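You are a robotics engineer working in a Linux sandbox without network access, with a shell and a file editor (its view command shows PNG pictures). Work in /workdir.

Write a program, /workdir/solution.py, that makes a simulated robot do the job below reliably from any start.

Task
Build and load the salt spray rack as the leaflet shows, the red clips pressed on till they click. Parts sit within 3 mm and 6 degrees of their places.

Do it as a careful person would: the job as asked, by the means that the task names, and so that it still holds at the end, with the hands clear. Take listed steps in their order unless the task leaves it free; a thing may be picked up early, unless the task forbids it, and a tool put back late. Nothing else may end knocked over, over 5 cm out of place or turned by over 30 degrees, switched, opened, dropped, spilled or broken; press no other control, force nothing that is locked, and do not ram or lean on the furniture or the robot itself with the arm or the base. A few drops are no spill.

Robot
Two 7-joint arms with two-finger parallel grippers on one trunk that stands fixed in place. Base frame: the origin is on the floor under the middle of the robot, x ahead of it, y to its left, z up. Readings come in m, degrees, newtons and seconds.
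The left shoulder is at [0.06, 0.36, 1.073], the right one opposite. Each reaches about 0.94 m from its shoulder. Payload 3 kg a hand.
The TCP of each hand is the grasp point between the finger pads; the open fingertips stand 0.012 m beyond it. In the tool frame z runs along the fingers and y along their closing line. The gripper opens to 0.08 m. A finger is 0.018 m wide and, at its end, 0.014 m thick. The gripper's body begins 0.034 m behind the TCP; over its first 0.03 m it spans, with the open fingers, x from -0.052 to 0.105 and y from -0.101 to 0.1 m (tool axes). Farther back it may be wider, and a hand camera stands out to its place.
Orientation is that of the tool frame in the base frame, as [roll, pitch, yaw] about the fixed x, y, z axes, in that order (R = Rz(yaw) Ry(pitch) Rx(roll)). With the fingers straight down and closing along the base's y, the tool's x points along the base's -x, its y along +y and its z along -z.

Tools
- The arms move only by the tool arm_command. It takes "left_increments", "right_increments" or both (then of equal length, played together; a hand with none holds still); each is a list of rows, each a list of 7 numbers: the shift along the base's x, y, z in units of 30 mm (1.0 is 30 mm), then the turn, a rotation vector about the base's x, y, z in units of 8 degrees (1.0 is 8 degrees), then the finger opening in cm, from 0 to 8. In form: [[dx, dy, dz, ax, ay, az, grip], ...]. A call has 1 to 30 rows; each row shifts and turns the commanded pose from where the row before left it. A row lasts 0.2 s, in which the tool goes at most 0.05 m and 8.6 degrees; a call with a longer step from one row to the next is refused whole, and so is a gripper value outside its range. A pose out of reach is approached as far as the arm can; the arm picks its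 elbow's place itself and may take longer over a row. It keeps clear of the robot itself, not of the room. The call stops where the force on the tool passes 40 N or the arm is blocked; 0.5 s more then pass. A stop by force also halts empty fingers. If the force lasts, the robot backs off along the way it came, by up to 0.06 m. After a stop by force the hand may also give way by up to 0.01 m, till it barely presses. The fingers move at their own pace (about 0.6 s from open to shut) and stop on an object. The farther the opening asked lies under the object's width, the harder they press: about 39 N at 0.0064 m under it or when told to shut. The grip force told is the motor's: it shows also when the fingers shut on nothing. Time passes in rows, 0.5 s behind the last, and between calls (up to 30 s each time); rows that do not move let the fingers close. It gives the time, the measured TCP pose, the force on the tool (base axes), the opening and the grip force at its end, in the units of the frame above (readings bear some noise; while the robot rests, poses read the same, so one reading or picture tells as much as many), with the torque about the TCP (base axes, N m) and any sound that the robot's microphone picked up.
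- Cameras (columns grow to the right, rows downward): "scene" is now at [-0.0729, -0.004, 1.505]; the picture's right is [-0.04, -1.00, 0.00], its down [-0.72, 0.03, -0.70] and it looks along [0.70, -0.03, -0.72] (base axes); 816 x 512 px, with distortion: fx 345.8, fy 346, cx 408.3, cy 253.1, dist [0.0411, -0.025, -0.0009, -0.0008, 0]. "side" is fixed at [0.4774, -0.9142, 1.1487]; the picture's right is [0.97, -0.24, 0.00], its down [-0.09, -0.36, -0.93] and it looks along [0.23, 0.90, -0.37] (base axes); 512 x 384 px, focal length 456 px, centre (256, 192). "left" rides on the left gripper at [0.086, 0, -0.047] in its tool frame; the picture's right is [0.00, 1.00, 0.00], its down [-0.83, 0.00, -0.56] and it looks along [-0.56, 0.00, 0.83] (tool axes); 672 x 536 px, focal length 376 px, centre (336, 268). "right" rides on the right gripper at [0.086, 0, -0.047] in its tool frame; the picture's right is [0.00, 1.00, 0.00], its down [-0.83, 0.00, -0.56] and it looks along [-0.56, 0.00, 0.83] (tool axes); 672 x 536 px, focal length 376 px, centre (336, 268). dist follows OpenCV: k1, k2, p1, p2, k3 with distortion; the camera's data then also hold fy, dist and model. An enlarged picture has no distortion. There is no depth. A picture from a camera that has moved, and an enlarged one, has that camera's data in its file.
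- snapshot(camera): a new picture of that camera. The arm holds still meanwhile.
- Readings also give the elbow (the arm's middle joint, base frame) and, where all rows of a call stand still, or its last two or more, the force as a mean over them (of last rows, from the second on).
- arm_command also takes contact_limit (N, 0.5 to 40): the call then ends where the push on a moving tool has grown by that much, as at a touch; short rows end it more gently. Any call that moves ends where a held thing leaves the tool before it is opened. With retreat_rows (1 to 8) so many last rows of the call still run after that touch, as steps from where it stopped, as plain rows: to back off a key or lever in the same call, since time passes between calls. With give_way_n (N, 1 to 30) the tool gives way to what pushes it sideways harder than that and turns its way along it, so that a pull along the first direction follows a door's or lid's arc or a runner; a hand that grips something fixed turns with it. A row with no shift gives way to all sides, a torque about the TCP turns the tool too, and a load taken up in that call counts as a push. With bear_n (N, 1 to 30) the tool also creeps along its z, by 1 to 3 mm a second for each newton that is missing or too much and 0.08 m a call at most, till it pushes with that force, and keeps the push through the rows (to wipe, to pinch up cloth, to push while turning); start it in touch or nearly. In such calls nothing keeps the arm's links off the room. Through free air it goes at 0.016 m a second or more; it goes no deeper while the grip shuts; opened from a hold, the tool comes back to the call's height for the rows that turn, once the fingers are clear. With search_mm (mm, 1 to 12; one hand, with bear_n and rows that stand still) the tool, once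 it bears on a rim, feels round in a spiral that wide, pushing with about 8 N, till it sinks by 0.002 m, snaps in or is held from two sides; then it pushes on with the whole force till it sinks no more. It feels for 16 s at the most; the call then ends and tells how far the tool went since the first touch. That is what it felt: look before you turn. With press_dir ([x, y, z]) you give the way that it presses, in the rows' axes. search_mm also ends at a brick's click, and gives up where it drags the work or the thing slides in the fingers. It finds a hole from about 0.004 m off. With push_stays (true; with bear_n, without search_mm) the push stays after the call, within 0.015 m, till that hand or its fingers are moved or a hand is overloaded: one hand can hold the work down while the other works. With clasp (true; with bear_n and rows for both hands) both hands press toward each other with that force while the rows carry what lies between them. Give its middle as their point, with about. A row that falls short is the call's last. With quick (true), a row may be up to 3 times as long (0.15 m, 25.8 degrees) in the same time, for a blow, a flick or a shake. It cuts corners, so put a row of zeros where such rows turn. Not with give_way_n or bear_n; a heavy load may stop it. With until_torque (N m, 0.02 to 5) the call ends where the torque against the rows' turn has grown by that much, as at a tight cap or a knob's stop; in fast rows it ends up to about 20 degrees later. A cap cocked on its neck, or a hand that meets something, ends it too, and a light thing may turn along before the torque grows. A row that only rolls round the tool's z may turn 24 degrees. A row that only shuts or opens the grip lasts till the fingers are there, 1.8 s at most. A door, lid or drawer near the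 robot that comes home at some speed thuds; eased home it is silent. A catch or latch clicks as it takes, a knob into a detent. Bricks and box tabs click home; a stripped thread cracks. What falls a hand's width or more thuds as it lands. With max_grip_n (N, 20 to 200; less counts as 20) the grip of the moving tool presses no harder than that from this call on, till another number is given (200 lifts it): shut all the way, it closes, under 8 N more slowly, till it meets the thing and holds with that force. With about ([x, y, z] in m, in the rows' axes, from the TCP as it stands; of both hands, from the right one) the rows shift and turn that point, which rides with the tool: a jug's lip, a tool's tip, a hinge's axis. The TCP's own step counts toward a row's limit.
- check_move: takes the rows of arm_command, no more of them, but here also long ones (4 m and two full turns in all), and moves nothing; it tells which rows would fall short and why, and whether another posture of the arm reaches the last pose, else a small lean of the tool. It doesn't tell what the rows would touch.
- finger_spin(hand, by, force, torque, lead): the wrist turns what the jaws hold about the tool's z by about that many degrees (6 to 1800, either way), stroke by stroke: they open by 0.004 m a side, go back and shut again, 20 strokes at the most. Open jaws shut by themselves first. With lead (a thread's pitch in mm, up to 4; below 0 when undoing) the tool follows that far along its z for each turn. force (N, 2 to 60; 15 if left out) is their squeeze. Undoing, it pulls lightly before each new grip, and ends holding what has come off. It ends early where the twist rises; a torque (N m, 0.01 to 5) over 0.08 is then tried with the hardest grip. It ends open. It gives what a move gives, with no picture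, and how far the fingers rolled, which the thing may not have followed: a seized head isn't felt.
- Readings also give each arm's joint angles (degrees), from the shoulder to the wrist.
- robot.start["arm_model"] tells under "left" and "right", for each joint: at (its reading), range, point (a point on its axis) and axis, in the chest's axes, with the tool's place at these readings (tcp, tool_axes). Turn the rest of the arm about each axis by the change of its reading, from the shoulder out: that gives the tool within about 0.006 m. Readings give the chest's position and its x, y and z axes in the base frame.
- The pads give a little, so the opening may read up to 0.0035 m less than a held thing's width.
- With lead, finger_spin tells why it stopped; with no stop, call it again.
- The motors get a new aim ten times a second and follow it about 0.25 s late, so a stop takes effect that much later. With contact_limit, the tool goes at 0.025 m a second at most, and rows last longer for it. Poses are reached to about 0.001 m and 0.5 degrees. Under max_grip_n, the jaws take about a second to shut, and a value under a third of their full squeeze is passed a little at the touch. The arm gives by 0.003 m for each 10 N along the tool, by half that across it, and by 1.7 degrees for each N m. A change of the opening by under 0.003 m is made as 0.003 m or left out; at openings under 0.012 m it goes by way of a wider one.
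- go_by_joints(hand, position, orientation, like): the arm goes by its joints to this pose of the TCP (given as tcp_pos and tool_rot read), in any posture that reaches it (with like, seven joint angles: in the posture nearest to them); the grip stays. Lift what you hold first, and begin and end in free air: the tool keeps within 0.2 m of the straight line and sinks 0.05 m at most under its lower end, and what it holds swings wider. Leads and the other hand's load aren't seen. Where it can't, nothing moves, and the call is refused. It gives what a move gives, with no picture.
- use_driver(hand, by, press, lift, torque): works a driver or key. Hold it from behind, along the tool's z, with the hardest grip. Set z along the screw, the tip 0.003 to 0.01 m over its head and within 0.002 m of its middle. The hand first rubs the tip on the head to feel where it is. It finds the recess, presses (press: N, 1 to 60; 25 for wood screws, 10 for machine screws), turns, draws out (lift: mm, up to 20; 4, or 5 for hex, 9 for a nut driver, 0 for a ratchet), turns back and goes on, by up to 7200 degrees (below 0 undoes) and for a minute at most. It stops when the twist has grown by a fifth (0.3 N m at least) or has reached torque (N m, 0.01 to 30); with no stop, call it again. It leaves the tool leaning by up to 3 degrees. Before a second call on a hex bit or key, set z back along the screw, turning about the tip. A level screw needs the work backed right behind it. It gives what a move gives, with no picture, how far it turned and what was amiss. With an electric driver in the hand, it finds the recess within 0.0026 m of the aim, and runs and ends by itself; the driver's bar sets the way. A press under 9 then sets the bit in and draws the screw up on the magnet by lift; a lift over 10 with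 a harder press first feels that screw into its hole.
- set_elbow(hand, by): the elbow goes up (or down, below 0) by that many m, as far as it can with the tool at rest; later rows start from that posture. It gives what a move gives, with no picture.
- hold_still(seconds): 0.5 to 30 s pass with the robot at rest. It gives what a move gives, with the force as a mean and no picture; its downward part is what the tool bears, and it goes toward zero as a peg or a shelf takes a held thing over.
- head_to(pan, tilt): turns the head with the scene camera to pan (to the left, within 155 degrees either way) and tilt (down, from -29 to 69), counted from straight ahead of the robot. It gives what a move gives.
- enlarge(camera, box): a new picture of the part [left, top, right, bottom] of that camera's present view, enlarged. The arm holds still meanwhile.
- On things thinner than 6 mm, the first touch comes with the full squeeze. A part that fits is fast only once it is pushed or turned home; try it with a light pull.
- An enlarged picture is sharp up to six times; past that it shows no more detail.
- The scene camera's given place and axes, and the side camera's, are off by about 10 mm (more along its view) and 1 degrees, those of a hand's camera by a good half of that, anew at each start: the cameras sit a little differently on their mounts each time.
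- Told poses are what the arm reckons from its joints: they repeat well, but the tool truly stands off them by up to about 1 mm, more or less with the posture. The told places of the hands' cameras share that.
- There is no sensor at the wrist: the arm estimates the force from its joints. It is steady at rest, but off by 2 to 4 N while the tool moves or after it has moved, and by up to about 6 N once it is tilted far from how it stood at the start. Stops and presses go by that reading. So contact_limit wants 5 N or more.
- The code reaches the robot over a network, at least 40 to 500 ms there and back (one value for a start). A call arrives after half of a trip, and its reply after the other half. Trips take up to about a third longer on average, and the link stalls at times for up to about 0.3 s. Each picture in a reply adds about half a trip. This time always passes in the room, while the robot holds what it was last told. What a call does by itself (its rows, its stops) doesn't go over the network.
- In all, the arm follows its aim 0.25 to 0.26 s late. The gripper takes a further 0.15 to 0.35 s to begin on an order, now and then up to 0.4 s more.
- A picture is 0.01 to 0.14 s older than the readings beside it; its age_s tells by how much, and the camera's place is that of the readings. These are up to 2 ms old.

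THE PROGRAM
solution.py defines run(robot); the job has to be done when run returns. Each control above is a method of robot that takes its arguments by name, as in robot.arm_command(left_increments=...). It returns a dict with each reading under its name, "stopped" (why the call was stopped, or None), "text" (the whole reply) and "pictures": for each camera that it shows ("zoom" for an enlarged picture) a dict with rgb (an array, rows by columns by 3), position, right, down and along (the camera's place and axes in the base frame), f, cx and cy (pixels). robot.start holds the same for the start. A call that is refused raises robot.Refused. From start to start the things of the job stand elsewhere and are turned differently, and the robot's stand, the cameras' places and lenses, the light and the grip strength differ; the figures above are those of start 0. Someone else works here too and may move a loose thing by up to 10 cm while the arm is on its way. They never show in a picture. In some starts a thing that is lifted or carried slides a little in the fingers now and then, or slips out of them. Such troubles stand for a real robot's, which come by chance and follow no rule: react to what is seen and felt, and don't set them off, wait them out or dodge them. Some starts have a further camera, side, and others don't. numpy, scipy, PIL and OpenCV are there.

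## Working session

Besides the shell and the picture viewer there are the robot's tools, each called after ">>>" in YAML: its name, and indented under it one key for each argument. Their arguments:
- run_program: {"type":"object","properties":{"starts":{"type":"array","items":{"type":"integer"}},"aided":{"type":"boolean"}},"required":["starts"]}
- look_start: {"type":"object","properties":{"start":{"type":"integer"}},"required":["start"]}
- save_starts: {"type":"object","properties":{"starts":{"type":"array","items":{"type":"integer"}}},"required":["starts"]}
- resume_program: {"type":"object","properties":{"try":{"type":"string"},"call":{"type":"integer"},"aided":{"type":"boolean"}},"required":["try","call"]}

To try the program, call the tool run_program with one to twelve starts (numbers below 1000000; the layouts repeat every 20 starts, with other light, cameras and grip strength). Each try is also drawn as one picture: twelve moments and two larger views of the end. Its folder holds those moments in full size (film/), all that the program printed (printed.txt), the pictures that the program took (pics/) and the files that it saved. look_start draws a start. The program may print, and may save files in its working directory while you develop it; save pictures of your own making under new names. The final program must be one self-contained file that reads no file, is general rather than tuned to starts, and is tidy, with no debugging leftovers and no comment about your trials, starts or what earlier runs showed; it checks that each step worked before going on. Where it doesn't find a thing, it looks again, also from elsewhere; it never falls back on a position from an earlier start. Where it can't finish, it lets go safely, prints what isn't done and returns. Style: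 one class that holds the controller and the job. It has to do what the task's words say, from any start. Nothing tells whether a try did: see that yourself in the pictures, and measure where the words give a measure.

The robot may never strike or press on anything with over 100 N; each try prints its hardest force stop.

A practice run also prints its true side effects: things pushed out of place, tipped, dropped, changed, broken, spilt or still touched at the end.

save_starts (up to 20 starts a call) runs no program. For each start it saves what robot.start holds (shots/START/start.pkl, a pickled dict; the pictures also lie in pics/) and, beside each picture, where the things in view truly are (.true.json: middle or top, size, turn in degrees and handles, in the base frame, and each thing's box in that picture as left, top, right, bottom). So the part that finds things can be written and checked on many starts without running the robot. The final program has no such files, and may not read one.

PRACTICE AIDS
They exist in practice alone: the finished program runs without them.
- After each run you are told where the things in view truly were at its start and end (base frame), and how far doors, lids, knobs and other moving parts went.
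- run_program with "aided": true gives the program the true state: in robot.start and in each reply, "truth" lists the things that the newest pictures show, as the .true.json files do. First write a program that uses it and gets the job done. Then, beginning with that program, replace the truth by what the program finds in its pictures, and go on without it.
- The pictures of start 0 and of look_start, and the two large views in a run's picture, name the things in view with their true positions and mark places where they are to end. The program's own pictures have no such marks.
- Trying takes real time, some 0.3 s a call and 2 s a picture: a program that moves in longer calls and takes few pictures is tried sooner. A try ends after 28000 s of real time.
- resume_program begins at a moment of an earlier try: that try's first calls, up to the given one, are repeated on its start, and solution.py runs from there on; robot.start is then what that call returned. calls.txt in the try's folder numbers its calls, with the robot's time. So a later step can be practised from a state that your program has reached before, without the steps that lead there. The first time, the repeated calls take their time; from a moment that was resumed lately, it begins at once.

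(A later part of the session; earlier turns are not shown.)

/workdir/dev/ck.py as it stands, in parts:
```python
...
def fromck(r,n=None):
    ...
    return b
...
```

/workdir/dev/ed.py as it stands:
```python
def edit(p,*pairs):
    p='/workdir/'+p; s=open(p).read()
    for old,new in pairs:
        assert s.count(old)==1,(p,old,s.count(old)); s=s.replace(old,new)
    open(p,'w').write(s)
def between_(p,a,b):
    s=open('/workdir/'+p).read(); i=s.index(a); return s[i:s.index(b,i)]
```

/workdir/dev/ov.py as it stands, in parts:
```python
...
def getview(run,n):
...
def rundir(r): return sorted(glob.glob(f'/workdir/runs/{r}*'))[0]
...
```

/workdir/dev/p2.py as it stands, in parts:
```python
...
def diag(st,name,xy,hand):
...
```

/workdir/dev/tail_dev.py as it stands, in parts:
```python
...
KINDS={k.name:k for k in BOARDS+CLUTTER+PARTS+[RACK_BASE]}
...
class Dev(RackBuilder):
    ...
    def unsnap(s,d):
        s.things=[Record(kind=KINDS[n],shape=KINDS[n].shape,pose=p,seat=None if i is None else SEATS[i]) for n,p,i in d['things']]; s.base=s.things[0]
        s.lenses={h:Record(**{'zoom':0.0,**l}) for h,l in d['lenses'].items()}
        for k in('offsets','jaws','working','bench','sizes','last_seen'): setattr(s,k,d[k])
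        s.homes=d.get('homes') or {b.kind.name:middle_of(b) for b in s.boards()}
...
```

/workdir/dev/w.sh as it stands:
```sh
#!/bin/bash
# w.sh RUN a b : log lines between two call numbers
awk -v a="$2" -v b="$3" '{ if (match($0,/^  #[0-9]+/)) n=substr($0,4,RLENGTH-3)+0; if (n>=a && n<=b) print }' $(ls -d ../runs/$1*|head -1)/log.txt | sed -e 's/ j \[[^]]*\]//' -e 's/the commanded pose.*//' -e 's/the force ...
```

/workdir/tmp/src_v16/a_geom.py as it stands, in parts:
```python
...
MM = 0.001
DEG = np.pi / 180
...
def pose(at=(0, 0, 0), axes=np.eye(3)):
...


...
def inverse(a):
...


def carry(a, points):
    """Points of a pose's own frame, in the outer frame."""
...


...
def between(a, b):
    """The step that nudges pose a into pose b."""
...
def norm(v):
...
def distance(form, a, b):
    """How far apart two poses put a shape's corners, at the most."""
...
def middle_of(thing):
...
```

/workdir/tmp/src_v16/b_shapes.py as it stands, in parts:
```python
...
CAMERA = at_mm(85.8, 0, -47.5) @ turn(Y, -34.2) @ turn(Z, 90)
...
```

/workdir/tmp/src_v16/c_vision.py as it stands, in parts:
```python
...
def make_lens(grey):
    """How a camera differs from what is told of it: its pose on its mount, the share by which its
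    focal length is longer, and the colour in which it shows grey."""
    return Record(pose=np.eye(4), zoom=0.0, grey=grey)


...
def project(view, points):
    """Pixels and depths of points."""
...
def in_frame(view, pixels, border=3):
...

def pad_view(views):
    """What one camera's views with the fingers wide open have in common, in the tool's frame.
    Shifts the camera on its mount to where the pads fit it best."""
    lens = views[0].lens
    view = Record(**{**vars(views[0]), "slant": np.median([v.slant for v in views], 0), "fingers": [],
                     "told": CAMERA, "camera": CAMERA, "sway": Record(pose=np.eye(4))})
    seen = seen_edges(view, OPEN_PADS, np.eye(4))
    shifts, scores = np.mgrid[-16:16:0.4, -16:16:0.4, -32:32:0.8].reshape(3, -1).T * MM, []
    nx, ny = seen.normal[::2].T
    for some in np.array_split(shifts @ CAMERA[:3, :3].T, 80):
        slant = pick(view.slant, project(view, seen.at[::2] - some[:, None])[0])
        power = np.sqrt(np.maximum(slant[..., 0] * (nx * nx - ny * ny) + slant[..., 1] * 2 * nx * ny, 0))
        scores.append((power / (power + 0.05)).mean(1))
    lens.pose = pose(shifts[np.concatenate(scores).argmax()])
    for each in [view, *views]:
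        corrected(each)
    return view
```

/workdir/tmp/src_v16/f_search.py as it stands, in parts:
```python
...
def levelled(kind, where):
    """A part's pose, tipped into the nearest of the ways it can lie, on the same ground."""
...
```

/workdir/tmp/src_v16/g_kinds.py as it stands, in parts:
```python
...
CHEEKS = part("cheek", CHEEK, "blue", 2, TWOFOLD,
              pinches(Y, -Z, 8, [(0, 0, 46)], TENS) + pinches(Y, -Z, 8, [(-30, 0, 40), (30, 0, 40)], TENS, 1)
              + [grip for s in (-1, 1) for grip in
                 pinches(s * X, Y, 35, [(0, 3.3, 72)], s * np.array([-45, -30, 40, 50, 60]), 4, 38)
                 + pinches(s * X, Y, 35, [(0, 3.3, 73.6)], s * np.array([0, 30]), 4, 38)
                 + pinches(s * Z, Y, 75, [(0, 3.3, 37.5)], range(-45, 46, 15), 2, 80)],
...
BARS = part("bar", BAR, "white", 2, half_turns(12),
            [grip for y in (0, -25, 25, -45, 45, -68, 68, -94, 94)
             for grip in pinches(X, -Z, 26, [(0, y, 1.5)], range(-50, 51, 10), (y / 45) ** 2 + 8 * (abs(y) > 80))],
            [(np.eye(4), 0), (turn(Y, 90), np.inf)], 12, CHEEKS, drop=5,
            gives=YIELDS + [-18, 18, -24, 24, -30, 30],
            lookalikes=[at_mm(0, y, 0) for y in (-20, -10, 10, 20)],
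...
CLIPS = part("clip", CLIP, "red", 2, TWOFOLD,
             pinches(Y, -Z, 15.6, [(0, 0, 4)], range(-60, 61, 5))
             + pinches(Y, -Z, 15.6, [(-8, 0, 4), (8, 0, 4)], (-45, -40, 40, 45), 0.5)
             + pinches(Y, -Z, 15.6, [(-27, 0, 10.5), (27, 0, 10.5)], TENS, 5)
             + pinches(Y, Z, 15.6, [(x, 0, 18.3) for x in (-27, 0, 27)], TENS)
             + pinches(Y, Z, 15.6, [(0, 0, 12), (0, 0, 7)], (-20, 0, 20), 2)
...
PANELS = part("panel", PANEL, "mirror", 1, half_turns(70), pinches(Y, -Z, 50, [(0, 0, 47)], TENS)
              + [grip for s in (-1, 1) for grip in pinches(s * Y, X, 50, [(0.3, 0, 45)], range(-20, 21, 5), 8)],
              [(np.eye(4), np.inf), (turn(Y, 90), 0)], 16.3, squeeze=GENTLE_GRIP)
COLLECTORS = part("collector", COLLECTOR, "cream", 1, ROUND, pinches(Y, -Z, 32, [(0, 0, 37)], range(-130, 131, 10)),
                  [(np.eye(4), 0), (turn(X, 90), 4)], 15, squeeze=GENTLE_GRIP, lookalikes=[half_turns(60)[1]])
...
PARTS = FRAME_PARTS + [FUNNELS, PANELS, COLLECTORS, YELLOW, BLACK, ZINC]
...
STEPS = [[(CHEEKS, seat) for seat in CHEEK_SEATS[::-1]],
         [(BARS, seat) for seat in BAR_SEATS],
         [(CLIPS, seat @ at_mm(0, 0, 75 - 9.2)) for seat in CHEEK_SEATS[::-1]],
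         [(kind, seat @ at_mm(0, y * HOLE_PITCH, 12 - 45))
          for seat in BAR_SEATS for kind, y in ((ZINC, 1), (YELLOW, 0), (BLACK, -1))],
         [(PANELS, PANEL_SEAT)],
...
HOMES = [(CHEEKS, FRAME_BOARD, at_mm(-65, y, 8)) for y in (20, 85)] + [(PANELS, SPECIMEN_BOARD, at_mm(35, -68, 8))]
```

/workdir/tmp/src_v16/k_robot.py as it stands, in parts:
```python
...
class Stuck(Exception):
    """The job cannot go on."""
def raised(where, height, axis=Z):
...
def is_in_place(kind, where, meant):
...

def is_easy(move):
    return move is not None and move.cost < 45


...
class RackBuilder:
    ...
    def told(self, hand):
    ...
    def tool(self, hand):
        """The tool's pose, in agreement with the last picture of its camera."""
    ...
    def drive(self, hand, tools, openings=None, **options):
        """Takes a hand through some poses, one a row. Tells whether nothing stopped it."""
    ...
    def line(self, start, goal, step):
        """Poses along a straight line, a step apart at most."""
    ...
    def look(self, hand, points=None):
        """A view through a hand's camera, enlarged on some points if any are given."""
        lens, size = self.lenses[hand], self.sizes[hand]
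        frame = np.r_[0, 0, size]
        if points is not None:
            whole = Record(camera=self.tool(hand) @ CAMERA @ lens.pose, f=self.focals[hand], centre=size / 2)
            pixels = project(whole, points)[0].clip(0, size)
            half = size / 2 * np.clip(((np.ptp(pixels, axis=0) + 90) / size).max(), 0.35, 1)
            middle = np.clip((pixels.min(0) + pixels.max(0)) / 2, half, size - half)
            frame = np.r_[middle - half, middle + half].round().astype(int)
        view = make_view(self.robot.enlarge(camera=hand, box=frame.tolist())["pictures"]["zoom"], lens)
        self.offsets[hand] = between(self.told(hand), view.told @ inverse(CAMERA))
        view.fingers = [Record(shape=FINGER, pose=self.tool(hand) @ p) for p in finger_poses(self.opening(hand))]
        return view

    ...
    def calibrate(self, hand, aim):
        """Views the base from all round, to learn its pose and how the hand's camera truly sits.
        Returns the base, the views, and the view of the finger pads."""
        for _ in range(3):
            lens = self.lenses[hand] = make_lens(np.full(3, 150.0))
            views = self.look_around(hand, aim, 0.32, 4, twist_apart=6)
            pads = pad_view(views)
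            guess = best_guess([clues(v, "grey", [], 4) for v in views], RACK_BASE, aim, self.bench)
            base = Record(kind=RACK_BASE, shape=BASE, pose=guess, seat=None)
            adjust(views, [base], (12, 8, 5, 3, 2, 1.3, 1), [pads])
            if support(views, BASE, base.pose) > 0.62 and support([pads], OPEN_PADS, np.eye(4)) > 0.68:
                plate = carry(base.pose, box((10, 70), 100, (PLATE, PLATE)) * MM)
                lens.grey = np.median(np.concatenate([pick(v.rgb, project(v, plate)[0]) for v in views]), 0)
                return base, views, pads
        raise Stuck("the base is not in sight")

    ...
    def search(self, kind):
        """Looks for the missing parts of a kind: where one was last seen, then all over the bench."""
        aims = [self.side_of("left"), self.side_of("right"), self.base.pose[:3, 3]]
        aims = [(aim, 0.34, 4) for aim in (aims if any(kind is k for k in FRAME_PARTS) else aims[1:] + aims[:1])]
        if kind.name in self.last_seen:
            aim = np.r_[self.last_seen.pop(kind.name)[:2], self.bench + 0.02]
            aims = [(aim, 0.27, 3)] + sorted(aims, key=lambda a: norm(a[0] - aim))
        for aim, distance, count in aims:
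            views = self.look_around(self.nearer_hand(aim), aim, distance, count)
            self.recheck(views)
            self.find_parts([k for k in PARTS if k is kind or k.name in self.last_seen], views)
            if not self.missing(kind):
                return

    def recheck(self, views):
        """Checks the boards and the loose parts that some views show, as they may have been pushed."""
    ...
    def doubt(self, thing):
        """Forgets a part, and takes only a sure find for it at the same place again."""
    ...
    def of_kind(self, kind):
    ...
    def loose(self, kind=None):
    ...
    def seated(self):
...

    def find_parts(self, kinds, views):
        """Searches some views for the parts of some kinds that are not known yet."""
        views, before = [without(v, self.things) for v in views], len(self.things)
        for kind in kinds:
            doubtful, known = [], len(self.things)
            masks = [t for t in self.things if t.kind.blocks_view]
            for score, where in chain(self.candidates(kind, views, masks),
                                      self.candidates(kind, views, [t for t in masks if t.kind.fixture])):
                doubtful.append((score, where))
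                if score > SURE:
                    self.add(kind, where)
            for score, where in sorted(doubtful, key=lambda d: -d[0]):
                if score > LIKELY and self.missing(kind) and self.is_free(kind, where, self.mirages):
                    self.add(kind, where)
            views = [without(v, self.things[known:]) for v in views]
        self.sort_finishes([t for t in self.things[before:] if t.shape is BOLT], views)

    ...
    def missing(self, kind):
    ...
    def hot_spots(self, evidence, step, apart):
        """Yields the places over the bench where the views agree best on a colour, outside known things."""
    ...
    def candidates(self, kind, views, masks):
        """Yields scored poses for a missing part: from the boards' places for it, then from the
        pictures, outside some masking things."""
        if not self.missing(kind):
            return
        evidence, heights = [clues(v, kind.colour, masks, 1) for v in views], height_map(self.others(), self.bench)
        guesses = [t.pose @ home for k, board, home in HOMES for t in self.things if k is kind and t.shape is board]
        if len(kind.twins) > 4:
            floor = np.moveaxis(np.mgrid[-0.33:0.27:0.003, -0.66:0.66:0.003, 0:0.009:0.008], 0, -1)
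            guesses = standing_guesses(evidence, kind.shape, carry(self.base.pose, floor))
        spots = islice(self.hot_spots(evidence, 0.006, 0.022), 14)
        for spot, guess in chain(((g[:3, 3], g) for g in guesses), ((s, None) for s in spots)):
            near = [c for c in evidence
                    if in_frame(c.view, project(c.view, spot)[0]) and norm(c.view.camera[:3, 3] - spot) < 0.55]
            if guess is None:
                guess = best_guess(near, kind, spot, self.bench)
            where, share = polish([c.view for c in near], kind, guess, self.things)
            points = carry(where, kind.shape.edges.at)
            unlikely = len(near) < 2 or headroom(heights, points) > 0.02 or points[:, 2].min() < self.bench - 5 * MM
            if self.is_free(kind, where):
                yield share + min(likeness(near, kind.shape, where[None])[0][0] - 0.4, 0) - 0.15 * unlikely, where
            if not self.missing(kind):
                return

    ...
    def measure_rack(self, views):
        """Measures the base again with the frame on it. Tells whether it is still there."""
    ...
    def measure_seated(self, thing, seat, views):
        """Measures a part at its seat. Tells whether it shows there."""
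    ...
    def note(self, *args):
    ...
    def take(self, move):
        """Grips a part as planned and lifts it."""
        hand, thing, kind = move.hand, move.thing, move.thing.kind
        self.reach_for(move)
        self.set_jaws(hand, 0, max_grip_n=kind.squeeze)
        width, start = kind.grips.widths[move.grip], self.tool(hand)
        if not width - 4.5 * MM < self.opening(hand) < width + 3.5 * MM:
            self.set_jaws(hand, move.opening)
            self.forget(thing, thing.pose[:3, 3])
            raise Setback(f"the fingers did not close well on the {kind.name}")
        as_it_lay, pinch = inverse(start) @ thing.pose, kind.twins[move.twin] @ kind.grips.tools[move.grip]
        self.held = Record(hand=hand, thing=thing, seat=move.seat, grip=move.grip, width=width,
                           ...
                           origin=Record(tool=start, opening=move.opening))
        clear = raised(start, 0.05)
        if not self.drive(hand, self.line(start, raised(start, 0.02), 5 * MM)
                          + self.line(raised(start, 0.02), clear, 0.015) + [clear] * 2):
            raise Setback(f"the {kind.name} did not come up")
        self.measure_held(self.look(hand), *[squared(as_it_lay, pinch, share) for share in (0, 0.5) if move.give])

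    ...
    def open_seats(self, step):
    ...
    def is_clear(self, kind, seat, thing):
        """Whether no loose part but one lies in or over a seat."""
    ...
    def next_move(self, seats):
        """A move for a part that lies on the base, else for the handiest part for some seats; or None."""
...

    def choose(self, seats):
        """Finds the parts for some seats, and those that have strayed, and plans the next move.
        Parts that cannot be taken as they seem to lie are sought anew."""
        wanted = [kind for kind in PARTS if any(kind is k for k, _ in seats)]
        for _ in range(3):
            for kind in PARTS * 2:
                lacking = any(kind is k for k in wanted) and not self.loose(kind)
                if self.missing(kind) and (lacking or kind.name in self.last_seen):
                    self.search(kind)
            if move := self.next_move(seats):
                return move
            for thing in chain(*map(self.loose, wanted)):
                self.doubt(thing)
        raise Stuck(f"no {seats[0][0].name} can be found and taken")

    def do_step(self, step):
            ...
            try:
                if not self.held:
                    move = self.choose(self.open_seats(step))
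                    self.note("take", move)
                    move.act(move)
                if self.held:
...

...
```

```bash
cd /workdir/dev; python - <<'EOF'
from ed import edit
edit('src/c_vision.py',
('''    """How a camera differs from what is told of it: its pose on its mount, the share by which its
    focal length is longer, and the colour in which it shows grey."""
    return Record(pose=np.eye(4), zoom=0.0, grey=grey)
''','''    """What is learnt of a camera: where on the hand it is told to sit, its true pose on that mount,
    the share by which its focal length is longer than told, and the colour in which it shows grey."""
    return Record(mount=CAMERA, pose=np.eye(4), zoom=0.0, grey=grey)
'''),
('''def pad_view(views):
''','''def told_mount(views):
    """Where on the hand a camera is told to sit. It takes views with the hand turned differently,
    since the readings of the hand's place are off by a steady shift."""
    slopes = np.concatenate([np.c_[view.reading[:3, :3], np.eye(3)] for view in views])
    misses = np.concatenate([(view.told @ inverse(CAMERA) - view.reading)[:3, 3] for view in views])
    shift = np.linalg.solve(slopes.T @ slopes + np.diag(np.repeat([0.005, 0.15], 3)), slopes.T @ misses)[:3]
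    return pose(shift) @ CAMERA if norm(shift) > MM else CAMERA


def pad_view(views):
'''),
('''"told": CAMERA, "camera": CAMERA, "sway"''','''"told": lens.mount, "camera": lens.mount, "sway"'''))
edit('src/k_robot.py',
('''self.tool(hand) @ CAMERA @ lens.pose, f=self.focals[hand], centre=size / 2)''','''self.tool(hand) @ lens.mount @ lens.pose, f=self.focals[hand], centre=size / 2)'''),
('''        self.offsets[hand] = between(self.told(hand), view.told @ inverse(CAMERA))
''','''        view.reading = self.told(hand)
        self.offsets[hand] = between(view.reading, view.told @ inverse(lens.mount))
'''),
('''            pads = pad_view(views)
''','''            lens.mount = told_mount(views)
            pads = pad_view(views)
'''),
('''        """Yields scored poses for a missing part: from the boards' places for it, then from the
        pictures, outside some masking things."""''','''        """Yields scored poses for a missing part: from the places that hold such parts, then from
        the pictures, outside some masking things."""'''),
('''        spots = islice(self.hot_spots(evidence, 0.006, 0.022), 14)
''','''        if self.held or self.snags or self.seated():
            pass
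        spots = islice(self.hot_spots(evidence, 0.006, 0.022), 14)
'''),
)
edit('src/k_robot.py',('''        if self.held or self.snags or self.seated():
            pass
''',''))
EOF
grep -n "def candidates" -A 24 ../src/k_robot.py; cat t51.py | head -30
```

```text
438:    def candidates(self, kind, views, masks):
439-        """Yields scored poses for a missing part: from the places that hold such parts, then from
440-        the pictures, outside some masking things."""
441-        if not self.missing(kind):
442-            return
443-        evidence, heights = [clues(v, kind.colour, masks, 1) for v in views], height_map(self.others(), self.bench)
444-        guesses = [t.pose @ home for k, board, home in HOMES for t in self.things if k is kind and t.shape is board]
445-        if len(kind.twins) > 4:
446-            floor = np.moveaxis(np.mgrid[-0.33:0.27:0.003, -0.66:0.66:0.003, 0:0.009:0.008], 0, -1)
447-            guesses = standing_guesses(evidence, kind.shape, carry(self.base.pose, floor))
448-        spots = islice(self.hot_spots(evidence, 0.006, 0.022), 14)
449-        for spot, guess in chain(((g[:3, 3], g) for g in guesses), ((s, None) for s in spots)):
450-            near = [c for c in evidence
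451-                    if in_frame(c.view, project(c.view, spot)[0]) and norm(c.view.camera[:3, 3] - spot) < 0.55]
452-            if guess is None:
453-                guess = best_guess(near, kind, spot, self.bench)
454-            where, share = polish([c.view for c in near], kind, guess, self.things)
455-            points = carry(where, kind.shape.edges.at)
456-            unlikely = len(near) < 2 or headroom(heights, points) > 0.02 or points[:, 2].min() < self.bench - 5 * MM
457-            if self.is_free(kind, where):
458-                yield share + min(likeness(near, kind.shape, where[None])[0][0] - 0.4, 0) - 0.15 * unlikely, where
459-            if not self.missing(kind):
460-                return
461-
462-    # -- Close looks ----------------------------------------------------------------------------
"""t51.py RUN n n n n: replay a calibration"""
from ck import *
from off import draw,tile,S
r=sys.argv[1]; run=rundir(r); n=min(int(os.path.basename(f)[2:-4]) for f in glob.glob(run+'/ck*.pkl')); b=fromck(r,n)
vs=[getview(run,int(k)) for k in sys.argv[2:]]; hand=vs[0][1]['hand']; lens=Record(pose=np.eye(4),grey=np.full(3,150.),f=vs[0][0].f)
views=[v[0] for v in vs]
for v in views: v.lens=lens; v.camera=v.told
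aim=vs[0][2][0].pose[:3,3] if vs[0][2] else b.base.pose[:3,3]
f=lambda p: '%s %s'%(np.round(between(np.eye(4),p)[:3]*1000,1),np.round(between(np.eye(4),p)[3:]/DEG,1))
guess=best_guess([clues(v,"grey",[],4) for v in views],RACK_BASE,aim,0.74); print('guess',f(guess)); trials=[]
for ahead in (0,-12,12):
    base,lens.pose=Record(kind=RACK_BASE,shape=BASE,pose=guess,seat=None),at_mm(0,0,ahead)
    for view in views: view.sway.pose,view.camera=np.eye(4),view.told@lens.pose
    adjust(views,[base],(12,8,5,3,2,1.3)); trials.append((support(views,BASE,base.pose),base,lens.pose)); print('%.2f'%trials[-1][0],f(base.pose),f(lens.pose))
_,base,lens.pose=max(trials,key=lambda t:t[0]); pads=pad_view(views); print('pads',f(lens.pose),support([pads],OPEN_PADS,np.eye(4)))
adjust(views,[base],(4,3,2,1.3,1),[pads]); print('%.2f'%support(views,BASE,base.pose),f(base.pose),f(lens.pose),support([pads],OPEN_PADS,np.eye(4)),[round(support([v],BASE,base.pose),2) for v in views])
ims=[draw(S,v,[(BASE,base.pose)]) for v in views]
for im in ims:
    for p in seen_edges(pads,OPEN_PADS,np.eye(4)).pixels: cv2.circle(im,tuple(np.rint(p).astype(int)),1,(0,0,255),-1)
tile(ims,2,'/workdir/tmp/a.png',1)
```

```bash
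cd /workdir/dev; python - <<'EOF'
from ed import edit
edit('src/k_robot.py',
('''        spots = islice(self.hot_spots(evidence, 0.006, 0.022), 14)
        for spot, guess in chain(((g[:3, 3], g) for g in guesses), ((s, None) for s in spots)):
''','''        seats = [self.base.pose @ seat for k, seat in self.open_seats(chain(*STEPS)) if k.shape is kind.shape]
        spots = islice(self.hot_spots(evidence, 0.006, 0.022), 14)
        for spot, guess in chain(((g[:3, 3], g) for g in chain(guesses, seats)), ((s, None) for s in spots)):
'''))
EOF
sed -i "s/Record(\*\*{'zoom':0.0,/Record(**{'zoom':0.0,'mount':CAMERA,/" ov.py ck.py tail_dev.py; head -20 off.py; cd ..; python dev/build.py tail_dev; cd dev
cat > t76.py <<'EOF'
"""does a search find a part in its seat?"""
from ck import *
def trial(b,kind,views):
    got=[]; orig=b.candidates
    def spy(k,v,m):
        for s,w in orig(k,v,m): got.append((s,w)); yield s,w
    b.candidates=spy; n=len(b.things); t0=time.process_time(); b.find_parts([kind],views); b.candidates=orig
    return b.things[n:],got,time.process_time()-t0
if len(sys.argv)>2:
    r=sys.argv[1]; run=rundir(r); vs=[getview(run,int(n)) for n in sys.argv[3:]]; b=fromck(r,int(sys.argv[2]))
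    for kind in PARTS:
        if b.missing(kind):
            new,got,dt=trial(b,kind,[v[0] for v in vs]); print(kind.name,[np.round(middle_of(t),3) for t in new],np.round([g[0] for g in got],2),dt)
else:
    r=sys.argv[1]; run=rundir(r); b=fromck(r); n=max(int(os.path.basename(f)[2:-4]) for f in glob.glob(run+'/ck*.pkl'))
    ns=[k for k in sorted(int(os.path.basename(f)[1:-4]) for f in glob.glob(run+'/v*.pkl')) if k>n][:3]; views=[getview(run,k)[0] for k in ns]
    allthings=b.things
    for t in b.seated():
        if t.kind in (CHEEKS,BARS,COLLECTORS): continue
        b.things=[q for q in allthings if q is not t]
        new,got,dt=trial(b,t.kind,views); print(t.kind.name,[round(1000*distance(t.shape,q.pose,t.pose),1) for q in new],np.round([g[0] for g in got],2)[:12],round(dt))
EOF
export OMP_NUM_THREADS=1; python t76.py 043_start191 296 301 303 305; python t76.py 043_start199 & python t76.py 043_start197 > ../tmp/o1.txt; wait; cat ../tmp/o1.txt
```

```text
import sys, os, pickle, glob, json, time
sys.path.insert(0,'/workdir/dev')
from util import *
S=globals()
exec(build())
class Fake:
    def __init__(s,start): s.start=start
def load(st):
    f=sorted(glob.glob(f'/workdir/runs/00[789]_start{st}/survey.pkl'))[-1]
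    d=pickle.load(open(f,'rb'))
    b=RackBuilder(Fake(pickle.load(open(f'/workdir/shots/{st}/start.pkl','rb'))))
    for h in HANDS: b.lenses[h]=Record(pose=d['cams'][h]['mount'],grey=d['cams'][h]['grey'],zoom=0.0)
    views=[]
    for p,h,fs in zip(d['pics'],d['hands'],d['fingers']):
        v=make_view(p,b.lenses[h]); v.fingers=[Record(shape=FINGER,pose=v.told@inverse(CAMERA)@q) for q in finger_poses(0.08)]; v.raw=p['rgb']; v.hand=h; views.append(v)
    b.base=Record(kind=RACK_BASE,shape=BASE,pose=d['base'],seat=None); b.bench=d['base'][2,3]; b.things=[b.base]
    return b,views
NAMES={'rack cheek':'cheek','hanger bar':'bar','zinc sample bolt':'zinc bolt','passivated sample bolt':'yellow bolt','oxide sample bolt':'black bolt','fog collector':'collector','fog funnel':'funnel','reference panel':'panel','locking clip':'clip','specimen board':'specimen board','frame board':'frame board'}
def truth(st):
    out=[]
black bolt [array([ 0.552, -0.18 ,  0.767])] [ 0.18  0.4   0.39  0.16 -0.    0.48  0.19  0.21  0.2   0.33  0.18  0.08
  0.26  0.59  0.41  0.63] 2.498068713
clip [] [ 0.33  0.16  0.08  0.1   0.04 -0.13  0.05 -0.04  0.09  0.05  0.29] 21
clip [np.float64(1.6)] [0.74] 1
funnel [np.float64(3.7)] [ 0.18  0.22  0.08 -0.03  0.68] 1
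panel [np.float64(2.4)] [-0.03  0.63] 0
yellow bolt [np.float64(19.6)] [ 0.1  -0.23 -0.09 -0.55  0.57  0.69] 1
yellow bolt [np.float64(2.8)] [ 0.19 -0.55 -0.1   0.08  0.47  0.33 -0.55 -0.    0.05 -0.55 -0.55 -0.55] 3
black bolt [np.float64(3.3)] [ 0.24  0.32  0.32  0.27  0.5   0.   -0.55  0.31 -0.55 -0.55 -0.55 -0.55] 3
black bolt [np.float64(2.5)] [ 0.24  0.32  0.32  0.27  0.54 -0.55  0.26  0.42 -0.55 -0.55  0.47 -0.55] 3
zinc bolt [np.float64(2.9)] [-0.55 -0.55 -0.55 -0.55  0.45  0.28 -0.55  0.29 -0.55 -0.55  0.18  0.38] 4
zinc bolt [np.float64(2.4)] [-0.55 -0.55 -0.55 -0.55  0.48  0.44 -0.55  0.45 -0.55 -0.55  0.37  0.27] 4
clip [np.float64(2.3)] [0.65] 1
panel [np.float64(2.2)] [-0.55  0.68] 0
yellow bolt [np.float64(13.4)] [-0.13 -0.1  -0.18 -0.02  0.32  0.38 -0.32 -0.1  -0.55 -0.55 -0.09  0.09] 5
yellow bolt [np.float64(22.4)] [-0.16 -0.12 -0.26 -0.24  0.31 -0.16  0.1  -0.55 -0.55 -0.24  0.03  0.  ] 4
black bolt [np.float64(430.6)] [ 0.24  0.18  0.17  0.17  0.25  0.33  0.19  0.31 -0.55  0.4  -0.55  0.22] 2
black bolt [np.float64(346.3)] [0.24 0.15 0.17 0.33 0.32 0.38 0.25 0.66] 1
zinc bolt [np.float64(19.6)] [ 0.21  0.06  0.16  0.1   0.36  0.15  0.21  0.21  0.15  0.17 -0.55  0.09] 4
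zinc bolt [np.float64(1.3)] [ 0.21  0.06  0.16  0.1   0.28  0.14  0.19  0.24  0.14  0.18 -0.55  0.11] 6
clip [np.float64(2.4)] [0.72] 1
funnel [np.float64(56.6)] [ 0.18  0.17  0.17 -0.    0.61  0.6   0.63] 1
```

```bash
cd /workdir/dev; cat > t77.py <<'EOF'
"""share of measure_seated for full and empty seats in wide views"""
from ck import *
import collections
res=collections.defaultdict(list)
for run in sorted(sum((glob.glob('/workdir/runs/%s*'%r) for r in sys.argv[1:]),[])):
    r=os.path.basename(run); ns=sorted(int(os.path.basename(f)[1:-4]) for f in glob.glob(run+'/v*.pkl'))
    cks=sorted(int(os.path.basename(f)[2:-4]) for f in glob.glob(run+'/ck*.pkl')); done=0
    for c in cks[::-1]:
        nxt=[k for k in ns if k>c][:3]
        if len(nxt)<3 or nxt[2]-nxt[0]>7 or os.path.exists(f'{run}/v{nxt[1]}.fits'): continue
        if done>=4: break
        b=fromck(r,c); views=[getview(run,k)[0] for k in nxt]; mid=carry(b.base.pose,0.05*Z)
        if sum(in_frame(v,project(v,mid)[0],60) and norm(v.camera[:3,3]-mid)<0.42 for v in views)<2: continue
        done+=1; b.measure_rack(views); allthings=b.things
        for kind,seat in chain(*STEPS):
            full=[t for t in allthings if t.seat is seat]
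            if full and kind in (CHEEKS,BARS,COLLECTORS) and len(b.seated())>4: continue
            b.things=[t for t in allthings if t.seat is not seat]
            t=Record(kind=kind,shape=kind.shape,pose=b.base.pose@seat,seat=None); got=[]
            b.note=lambda *a: got.append(a[4]); b.measure_seated(t,seat,views); b.note=lambda *a:None
            res[kind.name,bool(full)].append(got[0])
            if not full and got[0]>0.5: print(r,c,kind.name,'%.2f'%got[0],np.round(t.pose[:3,3],3))
        b.things=allthings
for k in sorted(res): print(k,len(res[k]),np.round(np.percentile(res[k],[0,10,50,90,100]),2))
EOF
export OMP_NUM_THREADS=1; python t77.py 043 > ../tmp/o1.txt & python t77.py 042; wait; cat ../tmp/o1.txt
```

```text
('bar', False) 1 [0.28 0.28 0.28 0.28 0.28]
('bar', True) 3 [0.83 0.84 0.91 0.94 0.95]
('black bolt', False) 4 [0.14 0.14 0.16 0.2  0.22]
('black bolt', True) 24 [0.65 0.69 0.75 0.79 0.81]
('cheek', True) 4 [0.67 0.72 0.84 0.87 0.88]
('clip', False) 4 [0.21 0.22 0.3  0.36 0.36]
('clip', True) 24 [0.75 0.8  0.88 0.9  0.91]
('collector', False) 4 [0.16 0.18 0.23 0.24 0.24]
('funnel', False) 4 [0.1  0.1  0.15 0.22 0.23]
('funnel', True) 10 [0.67 0.69 0.78 0.84 0.85]
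('panel', False) 4 [0.18 0.18 0.22 0.24 0.24]
('panel', True) 10 [0.62 0.76 0.84 0.87 0.89]
('yellow bolt', False) 8 [0.05 0.09 0.15 0.35 0.36]
('yellow bolt', True) 20 [0.62 0.7  0.76 0.82 0.82]
('zinc bolt', False) 4 [0.09 0.12 0.2  0.22 0.22]
('zinc bolt', True) 24 [0.62 0.64 0.71 0.76 0.78]
043_start191 467 black bolt 0.83 [0.792 0.05  0.784]
043_start191 455 black bolt 0.83 [0.792 0.05  0.784]
043_start191 443 black bolt 0.85 [0.792 0.05  0.784]
043_start191 437 black bolt 0.84 [0.792 0.05  0.783]
043_start198 291 zinc bolt 0.65 [ 0.842 -0.05   0.784]
('black bolt', False) 11 [0.07 0.11 0.28 0.84 0.85]
('black bolt', True) 35 [0.   0.64 0.74 0.8  0.88]
('clip', True) 46 [0.   0.72 0.84 0.91 0.93]
('collector', False) 14 [0.12 0.14 0.18 0.25 0.36]
('funnel', False) 15 [0.1  0.13 0.19 0.26 0.36]
('funnel', True) 8 [0.62 0.63 0.75 0.8  0.81]
('panel', False) 10 [0.1  0.14 0.22 0.28 0.33]
('panel', True) 13 [0.62 0.64 0.77 0.86 0.86]
('yellow bolt', False) 11 [0.   0.09 0.13 0.2  0.21]
('yellow bolt', True) 35 [0.65 0.68 0.75 0.82 0.83]
('zinc bolt', False) 7 [0.   0.   0.18 0.42 0.65]
('zinc bolt', True) 39 [0.   0.6  0.71 0.79 0.87]
```

```bash
cd /workdir/dev; ./w.sh 043_start198 280 300 | grep -v "look [lr] off\|n=" | cut -c1-150; python - <<'EOF'
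from ed import edit
edit('src/k_robot.py',
('''        seats = [self.base.pose @ seat for k, seat in self.open_seats(chain(*STEPS)) if k.shape is kind.shape]
        spots = islice(self.hot_spots(evidence, 0.006, 0.022), 14)
        for spot, guess in chain(((g[:3, 3], g) for g in chain(guesses, seats)), ((s, None) for s in spots)):
''','''        spots = islice(self.hot_spots(evidence, 0.006, 0.022), 14)
        for spot, guess in chain(((g[:3, 3], g) for g in guesses), ((s, None) for s in spots)):
'''),
('''        """Yields scored poses for a missing part: from the places that hold such parts, then from
        the pictures, outside some masking things."""''','''        """Yields scored poses for a missing part: from the boards' places for it, then from the
        pictures, outside some masking things."""'''),
('''            self.recheck(views)
            self.find_parts(''','''            self.recheck(views)
            self.find_in_seats(kind, views)
            self.find_parts('''),
('''    def find_parts(self, kinds, views):
''','''    def find_in_seats(self, kind, views):
        """Looks whether a missing part has dropped into its seat. A clip is still loose there."""
        self.measure_rack(views)
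        for seat in [seat for k, seat in self.open_seats(chain(*STEPS)) if k is kind]:
            thing = Record(kind=kind, shape=kind.shape, pose=self.base.pose @ seat, seat=None)
            if self.missing(kind) and self.is_clear(kind, seat, None) and self.measure_seated(thing, seat, views):
                self.things.append(thing)
                if kind is not CLIPS and is_in_place(kind, thing.pose, self.base.pose @ seat):
                    thing.seat = seat

    def find_parts(self, kinds, views):
'''),
('''    def choose(self, seats):
        """Finds the parts for some seats, and those that have strayed, and plans the next move.
        Parts that cannot be taken as they seem to lie are sought anew."""
        wanted = [kind for kind in PARTS if any(kind is k for k, _ in seats)]
        for _ in range(3):
            for kind in PARTS * 2:
                lacking = any(kind is k for k in wanted) and not self.loose(kind)
                if self.missing(kind) and (lacking or kind.name in self.last_seen):
                    self.search(kind)
            if move := self.next_move(seats):
                return move
            for thing in chain(*map(self.loose, wanted)):
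                self.doubt(thing)
        raise Stuck(f"no {seats[0][0].name} can be found and taken")
''','''    def wants(self, step, kind):
        return any(kind is k for k, _ in self.open_seats(step))

    def choose(self, step):
        """Finds the parts for a step, and those that have strayed, and plans the next move if one is
        needed. Parts that cannot be taken as they seem to lie are sought anew."""
        for _ in range(3):
            for kind in PARTS * 2:
                lacking = self.wants(step, kind) and not self.loose(kind)
                if self.missing(kind) and (lacking or kind.name in self.last_seen):
                    self.search(kind)
            seats = self.open_seats(step)
            move = self.next_move(seats)
            if move or not seats:
                return move
            for thing in self.loose():
                if self.wants(step, thing.kind):
                    self.doubt(thing)
        raise Stuck(f"no {seats[0][0].name} can be found and taken")
'''),
('''                if not self.held:
                    move = self.choose(self.open_seats(step))
                    self.note("take", move)
''','''                if not self.held and (move := self.choose(step)):
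                    self.note("take", move)
'''),
('''        clear = raised(start, 0.05)
        if not self.drive(hand, self.line(start, raised(start, 0.02), 5 * MM)
                          + self.line(raised(start, 0.02), clear, 0.015) + [clear] * 2):
''','''        free = unjammed(thing) @ inverse(thing.pose) @ start
        low, clear = raised(free, 0.02), raised(free, 0.05)
        path = self.line(start, free, MM) + self.line(free, low, 5 * MM) + self.line(low, clear, 0.015)
        if not self.drive(hand, path + [clear] * 2):
'''),
('''def is_easy(move):
''','''def unjammed(thing):
    """A part's pose, set upright if it stands askew in a slot, as it would take its board along."""
    askew = np.cos(15 * DEG) < abs(thing.pose[2, 2]) < np.cos(3 * DEG)
    return levelled(thing.kind, thing.pose) if askew and any(thing.kind is k for k, _, _ in HOMES) else thing.pose


def is_easy(move):
'''))
EOF
cd ..; python dev/build.py; python dev/lint.py; python dev/build.py tail_dev
cd dev; cat > t78.py <<'EOF'
from ck import *
run=rundir('043_start190')
for n in (255,268):
    v,d,things,fits=getview(run,n); p=fits[0][2]; b=fromck('043_start190',259); brd=b.of_kind(KINDS['specimen board'])[0]
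    print(n,np.round(np.r_[between(brd.pose@HOMES[-1][2],p)[:3]*1000],1),np.round(p[:3,:3],3).tolist(),np.arccos(abs(p[2,2]))/DEG)
    t=Record(kind=PANELS,pose=p); q=unjammed(t); print('  ',np.round(between(p,q)[:3]*1000,1),np.round(between(p,q)[3:]/DEG,1))
EOF
OMP_NUM_THREADS=1 python t78.py
```

```text
   held zinc bolt share 0.71 moved [0.2 0.8 0.2] [ 1.4 -0.1 -0.1]
   base base share 0.79 moved [-1.5 -0.1  0.4] [-0.  -0.   0.1]
   host bar share 0.95 moved [-0.   0.7  0.2] [ 0.2 -0.   0.2]
   inserted short 0.7 miss [-0.   0.2 -0.7] [ 0.1 -0.  -0.4]
   base base share 0.81 moved [ 0.6 -0.5  0.2] [0. 0. 0.]
   sits zinc bolt share 0.59 moved [-0.6 -0.3 -0.9] [  0.5  -0.4 -13.3]
   base base share 0.77 moved [-0.  -0.   0.4] [-0.  -0.1 -0. ]
   sits zinc bolt share 0.46 moved [-0.7 -0.1 -0.5] [ 0.2 -0.8 -1.7]
CHECKPOINT 291
   recheck specimen board share 0.87 moved [-1.3 -0.3 -0.1] [-0.   0.1  0.1]
   recheck frame board share 0.79 moved [-1.6  0.  -0.2] [0.1 0.2 0.1]
TAKE right zinc bolt cost 9.7 lean 35 give 0 lift 4.2 open 26 at [ 0.841 -0.052  0.846]
   confirm zinc bolt share 0.78 moved [-0.1  0.6 -0.2] [ 1.   0.2 -0.3]
long []
255 [ 0.1 -0.2 -0.5] [[0.999, -0.01, -0.034], [0.01, 1.0, 0.004], [0.034, -0.005, 0.999]] 1.9858951499327735
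   [0. 0. 0.] [0. 0. 0.]
268 [-0.2  1.6  8.6] [[1.0, 0.002, -0.011], [-0.004, 0.982, -0.191], [0.011, 0.191, 0.981]] 11.038277811576432
   [-0.4 -6.7 -4.8] [-11.    0.6   0. ]
```

```bash
cd /workdir; ls; cat tmp/cfg.json; wc -l src/*.py solution.py; grep -n "def unjammed" -A32 src/k_robot.py; grep -n "def take" -A50 src/k_robot.py | head -120
```

```text
__pycache__
dev
pics
runs
shots
solution.py
src
start0
tmp
{}
   206 src/a_geom.py
    99 src/b_shapes.py
   233 src/c_vision.py
    64 src/d_arm.py
    64 src/e_relief.py
   171 src/f_search.py
   121 src/g_kinds.py
   321 src/h_plan.py
   963 src/k_robot.py
    10 src/z_run.py
  2356 solution.py
  4608 total
33:def unjammed(thing):
34-    """A part's pose, set upright if it stands askew in a slot, as it would take its board along."""
35-    askew = np.cos(15 * DEG) < abs(thing.pose[2, 2]) < np.cos(3 * DEG)
36-    return levelled(thing.kind, thing.pose) if askew and any(thing.kind is k for k, _, _ in HOMES) else thing.pose
37-
38-
39-def is_easy(move):
40-    return move is not None and move.cost < 45
41-
42-
43-def frees(drag):
44-    """Whether a part can be taken after a drag."""
45-    return drag is not None and drag.cost < OUT_OF_GRASP
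46-
47-
48-class RackBuilder:
49-    def __init__(self, robot):
50-        self.robot, self.state = robot, robot.start
51-        chest = pose(self.state["chest position"], np.array(self.state["chest axes"]).T)
52-        self.arms = {hand: make_arm(self.state["arm_model"][hand], chest) for hand in HANDS}
53-        self.sizes = {name: np.array(p["rgb"].shape[1::-1]) for name, p in self.state["pictures"].items()}
54-        self.focals = {name: p["f"] for name, p in self.state["pictures"].items()}
55-        self.lenses, self.offsets = {}, {hand: np.zeros(6) for hand in HANDS}
56-        self.jaws = {hand: WIDE_OPEN for hand in HANDS}
57-        self.things, self.base, self.bench, self.homes = [], None, BENCH_HEIGHT, {}
58-        self.held, self.working, self.sounds = None, None, ""
59-        self.last_seen, self.mirages, self.snags, self.troubles = {}, [], [], []
60-
61-    # -- Readings and motion --------------------------------------------------------------------
62-
63-    def told(self, hand):
64-        axes = Rotation.from_euler("xyz", self.state[hand + "_tool_rot"], degrees=True).as_matrix()
65-        return pose(self.state[hand + "_tcp_pos"], axes)
656:    def take(self, move):
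657-        """Grips a part as planned and lifts it."""
658-        hand, thing, kind = move.hand, move.thing, move.thing.kind
659-        self.reach_for(move)
660-        self.set_jaws(hand, 0, max_grip_n=kind.squeeze)
661-        width, start = kind.grips.widths[move.grip], self.tool(hand)
662-        if not width - 4.5 * MM < self.opening(hand) < width + 3.5 * MM:
663-            self.set_jaws(hand, move.opening)
664-            self.forget(thing, thing.pose[:3, 3])
665-            raise Setback(f"the fingers did not close well on the {kind.name}")
666-        as_it_lay, pinch = inverse(start) @ thing.pose, kind.twins[move.twin] @ kind.grips.tools[move.grip]
667-        self.held = Record(hand=hand, thing=thing, seat=move.seat, grip=move.grip, width=width,
668-                           pose=squared(as_it_lay, pinch, 1), share=0, setbacks=0,
669-                           origin=Record(tool=start, opening=move.opening))
670-        free = unjammed(thing) @ inverse(thing.pose) @ start
671-        low, clear = raised(free, 0.02), raised(free, 0.05)
672-        path = self.line(start, free, MM) + self.line(free, low, 5 * MM) + self.line(low, clear, 0.015)
673-        if not self.drive(hand, path + [clear] * 2):
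674-            raise Setback(f"the {kind.name} did not come up")
675-        self.measure_held(self.look(hand), *[squared(as_it_lay, pinch, share) for share in (0, 0.5) if move.give])
676-
677-    def put(self):
678-        """Puts the held part into its seat, or else down on its way there."""
679-        held = self.held
680-        move = plan_putting(self.arms, self.room(), held, self.seat_pose(held.thing.kind, held.seat))
681-        self.note("put", move)
682-        if move is None:
683-            self.put_back()
684-            raise Setback(f"the {held.thing.kind.name} could go nowhere in that grip")
685-        (self.insert if move.seated else self.park)(move)
686-
687-    def put_back(self):
688-        """Puts the held part down where it was taken."""
689-        hand, origin = self.held.hand, self.held.origin
690-        self.travel(hand, raised(origin.tool, 0.03))
691-        self.slide(hand, origin.tool, 2.5 * MM, contact_limit=6)
692-        self.let_go(origin.opening)
693-
694-    def let_go(self, opening, axis=Z):
695-        hand, thing = self.held.hand, self.held.thing
696-        thing.pose, self.held = self.tool(hand) @ self.held.pose, None
697-        self.draw_off(hand, thing, opening, axis)
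698-
699-    def park(self, move):
700-        """Puts the held part down on the bench."""
701-        held, hand = self.held, self.held.hand
702-        where = move.tool @ held.pose
703-        self.travel(hand, raised(move.tool, 0.02))
704-        if self.measure_held(self.look(hand)):
705-            raise Setback(f"the {held.thing.kind.name} slid in the fingers")
706-        goal = where @ inverse(held.pose)
```

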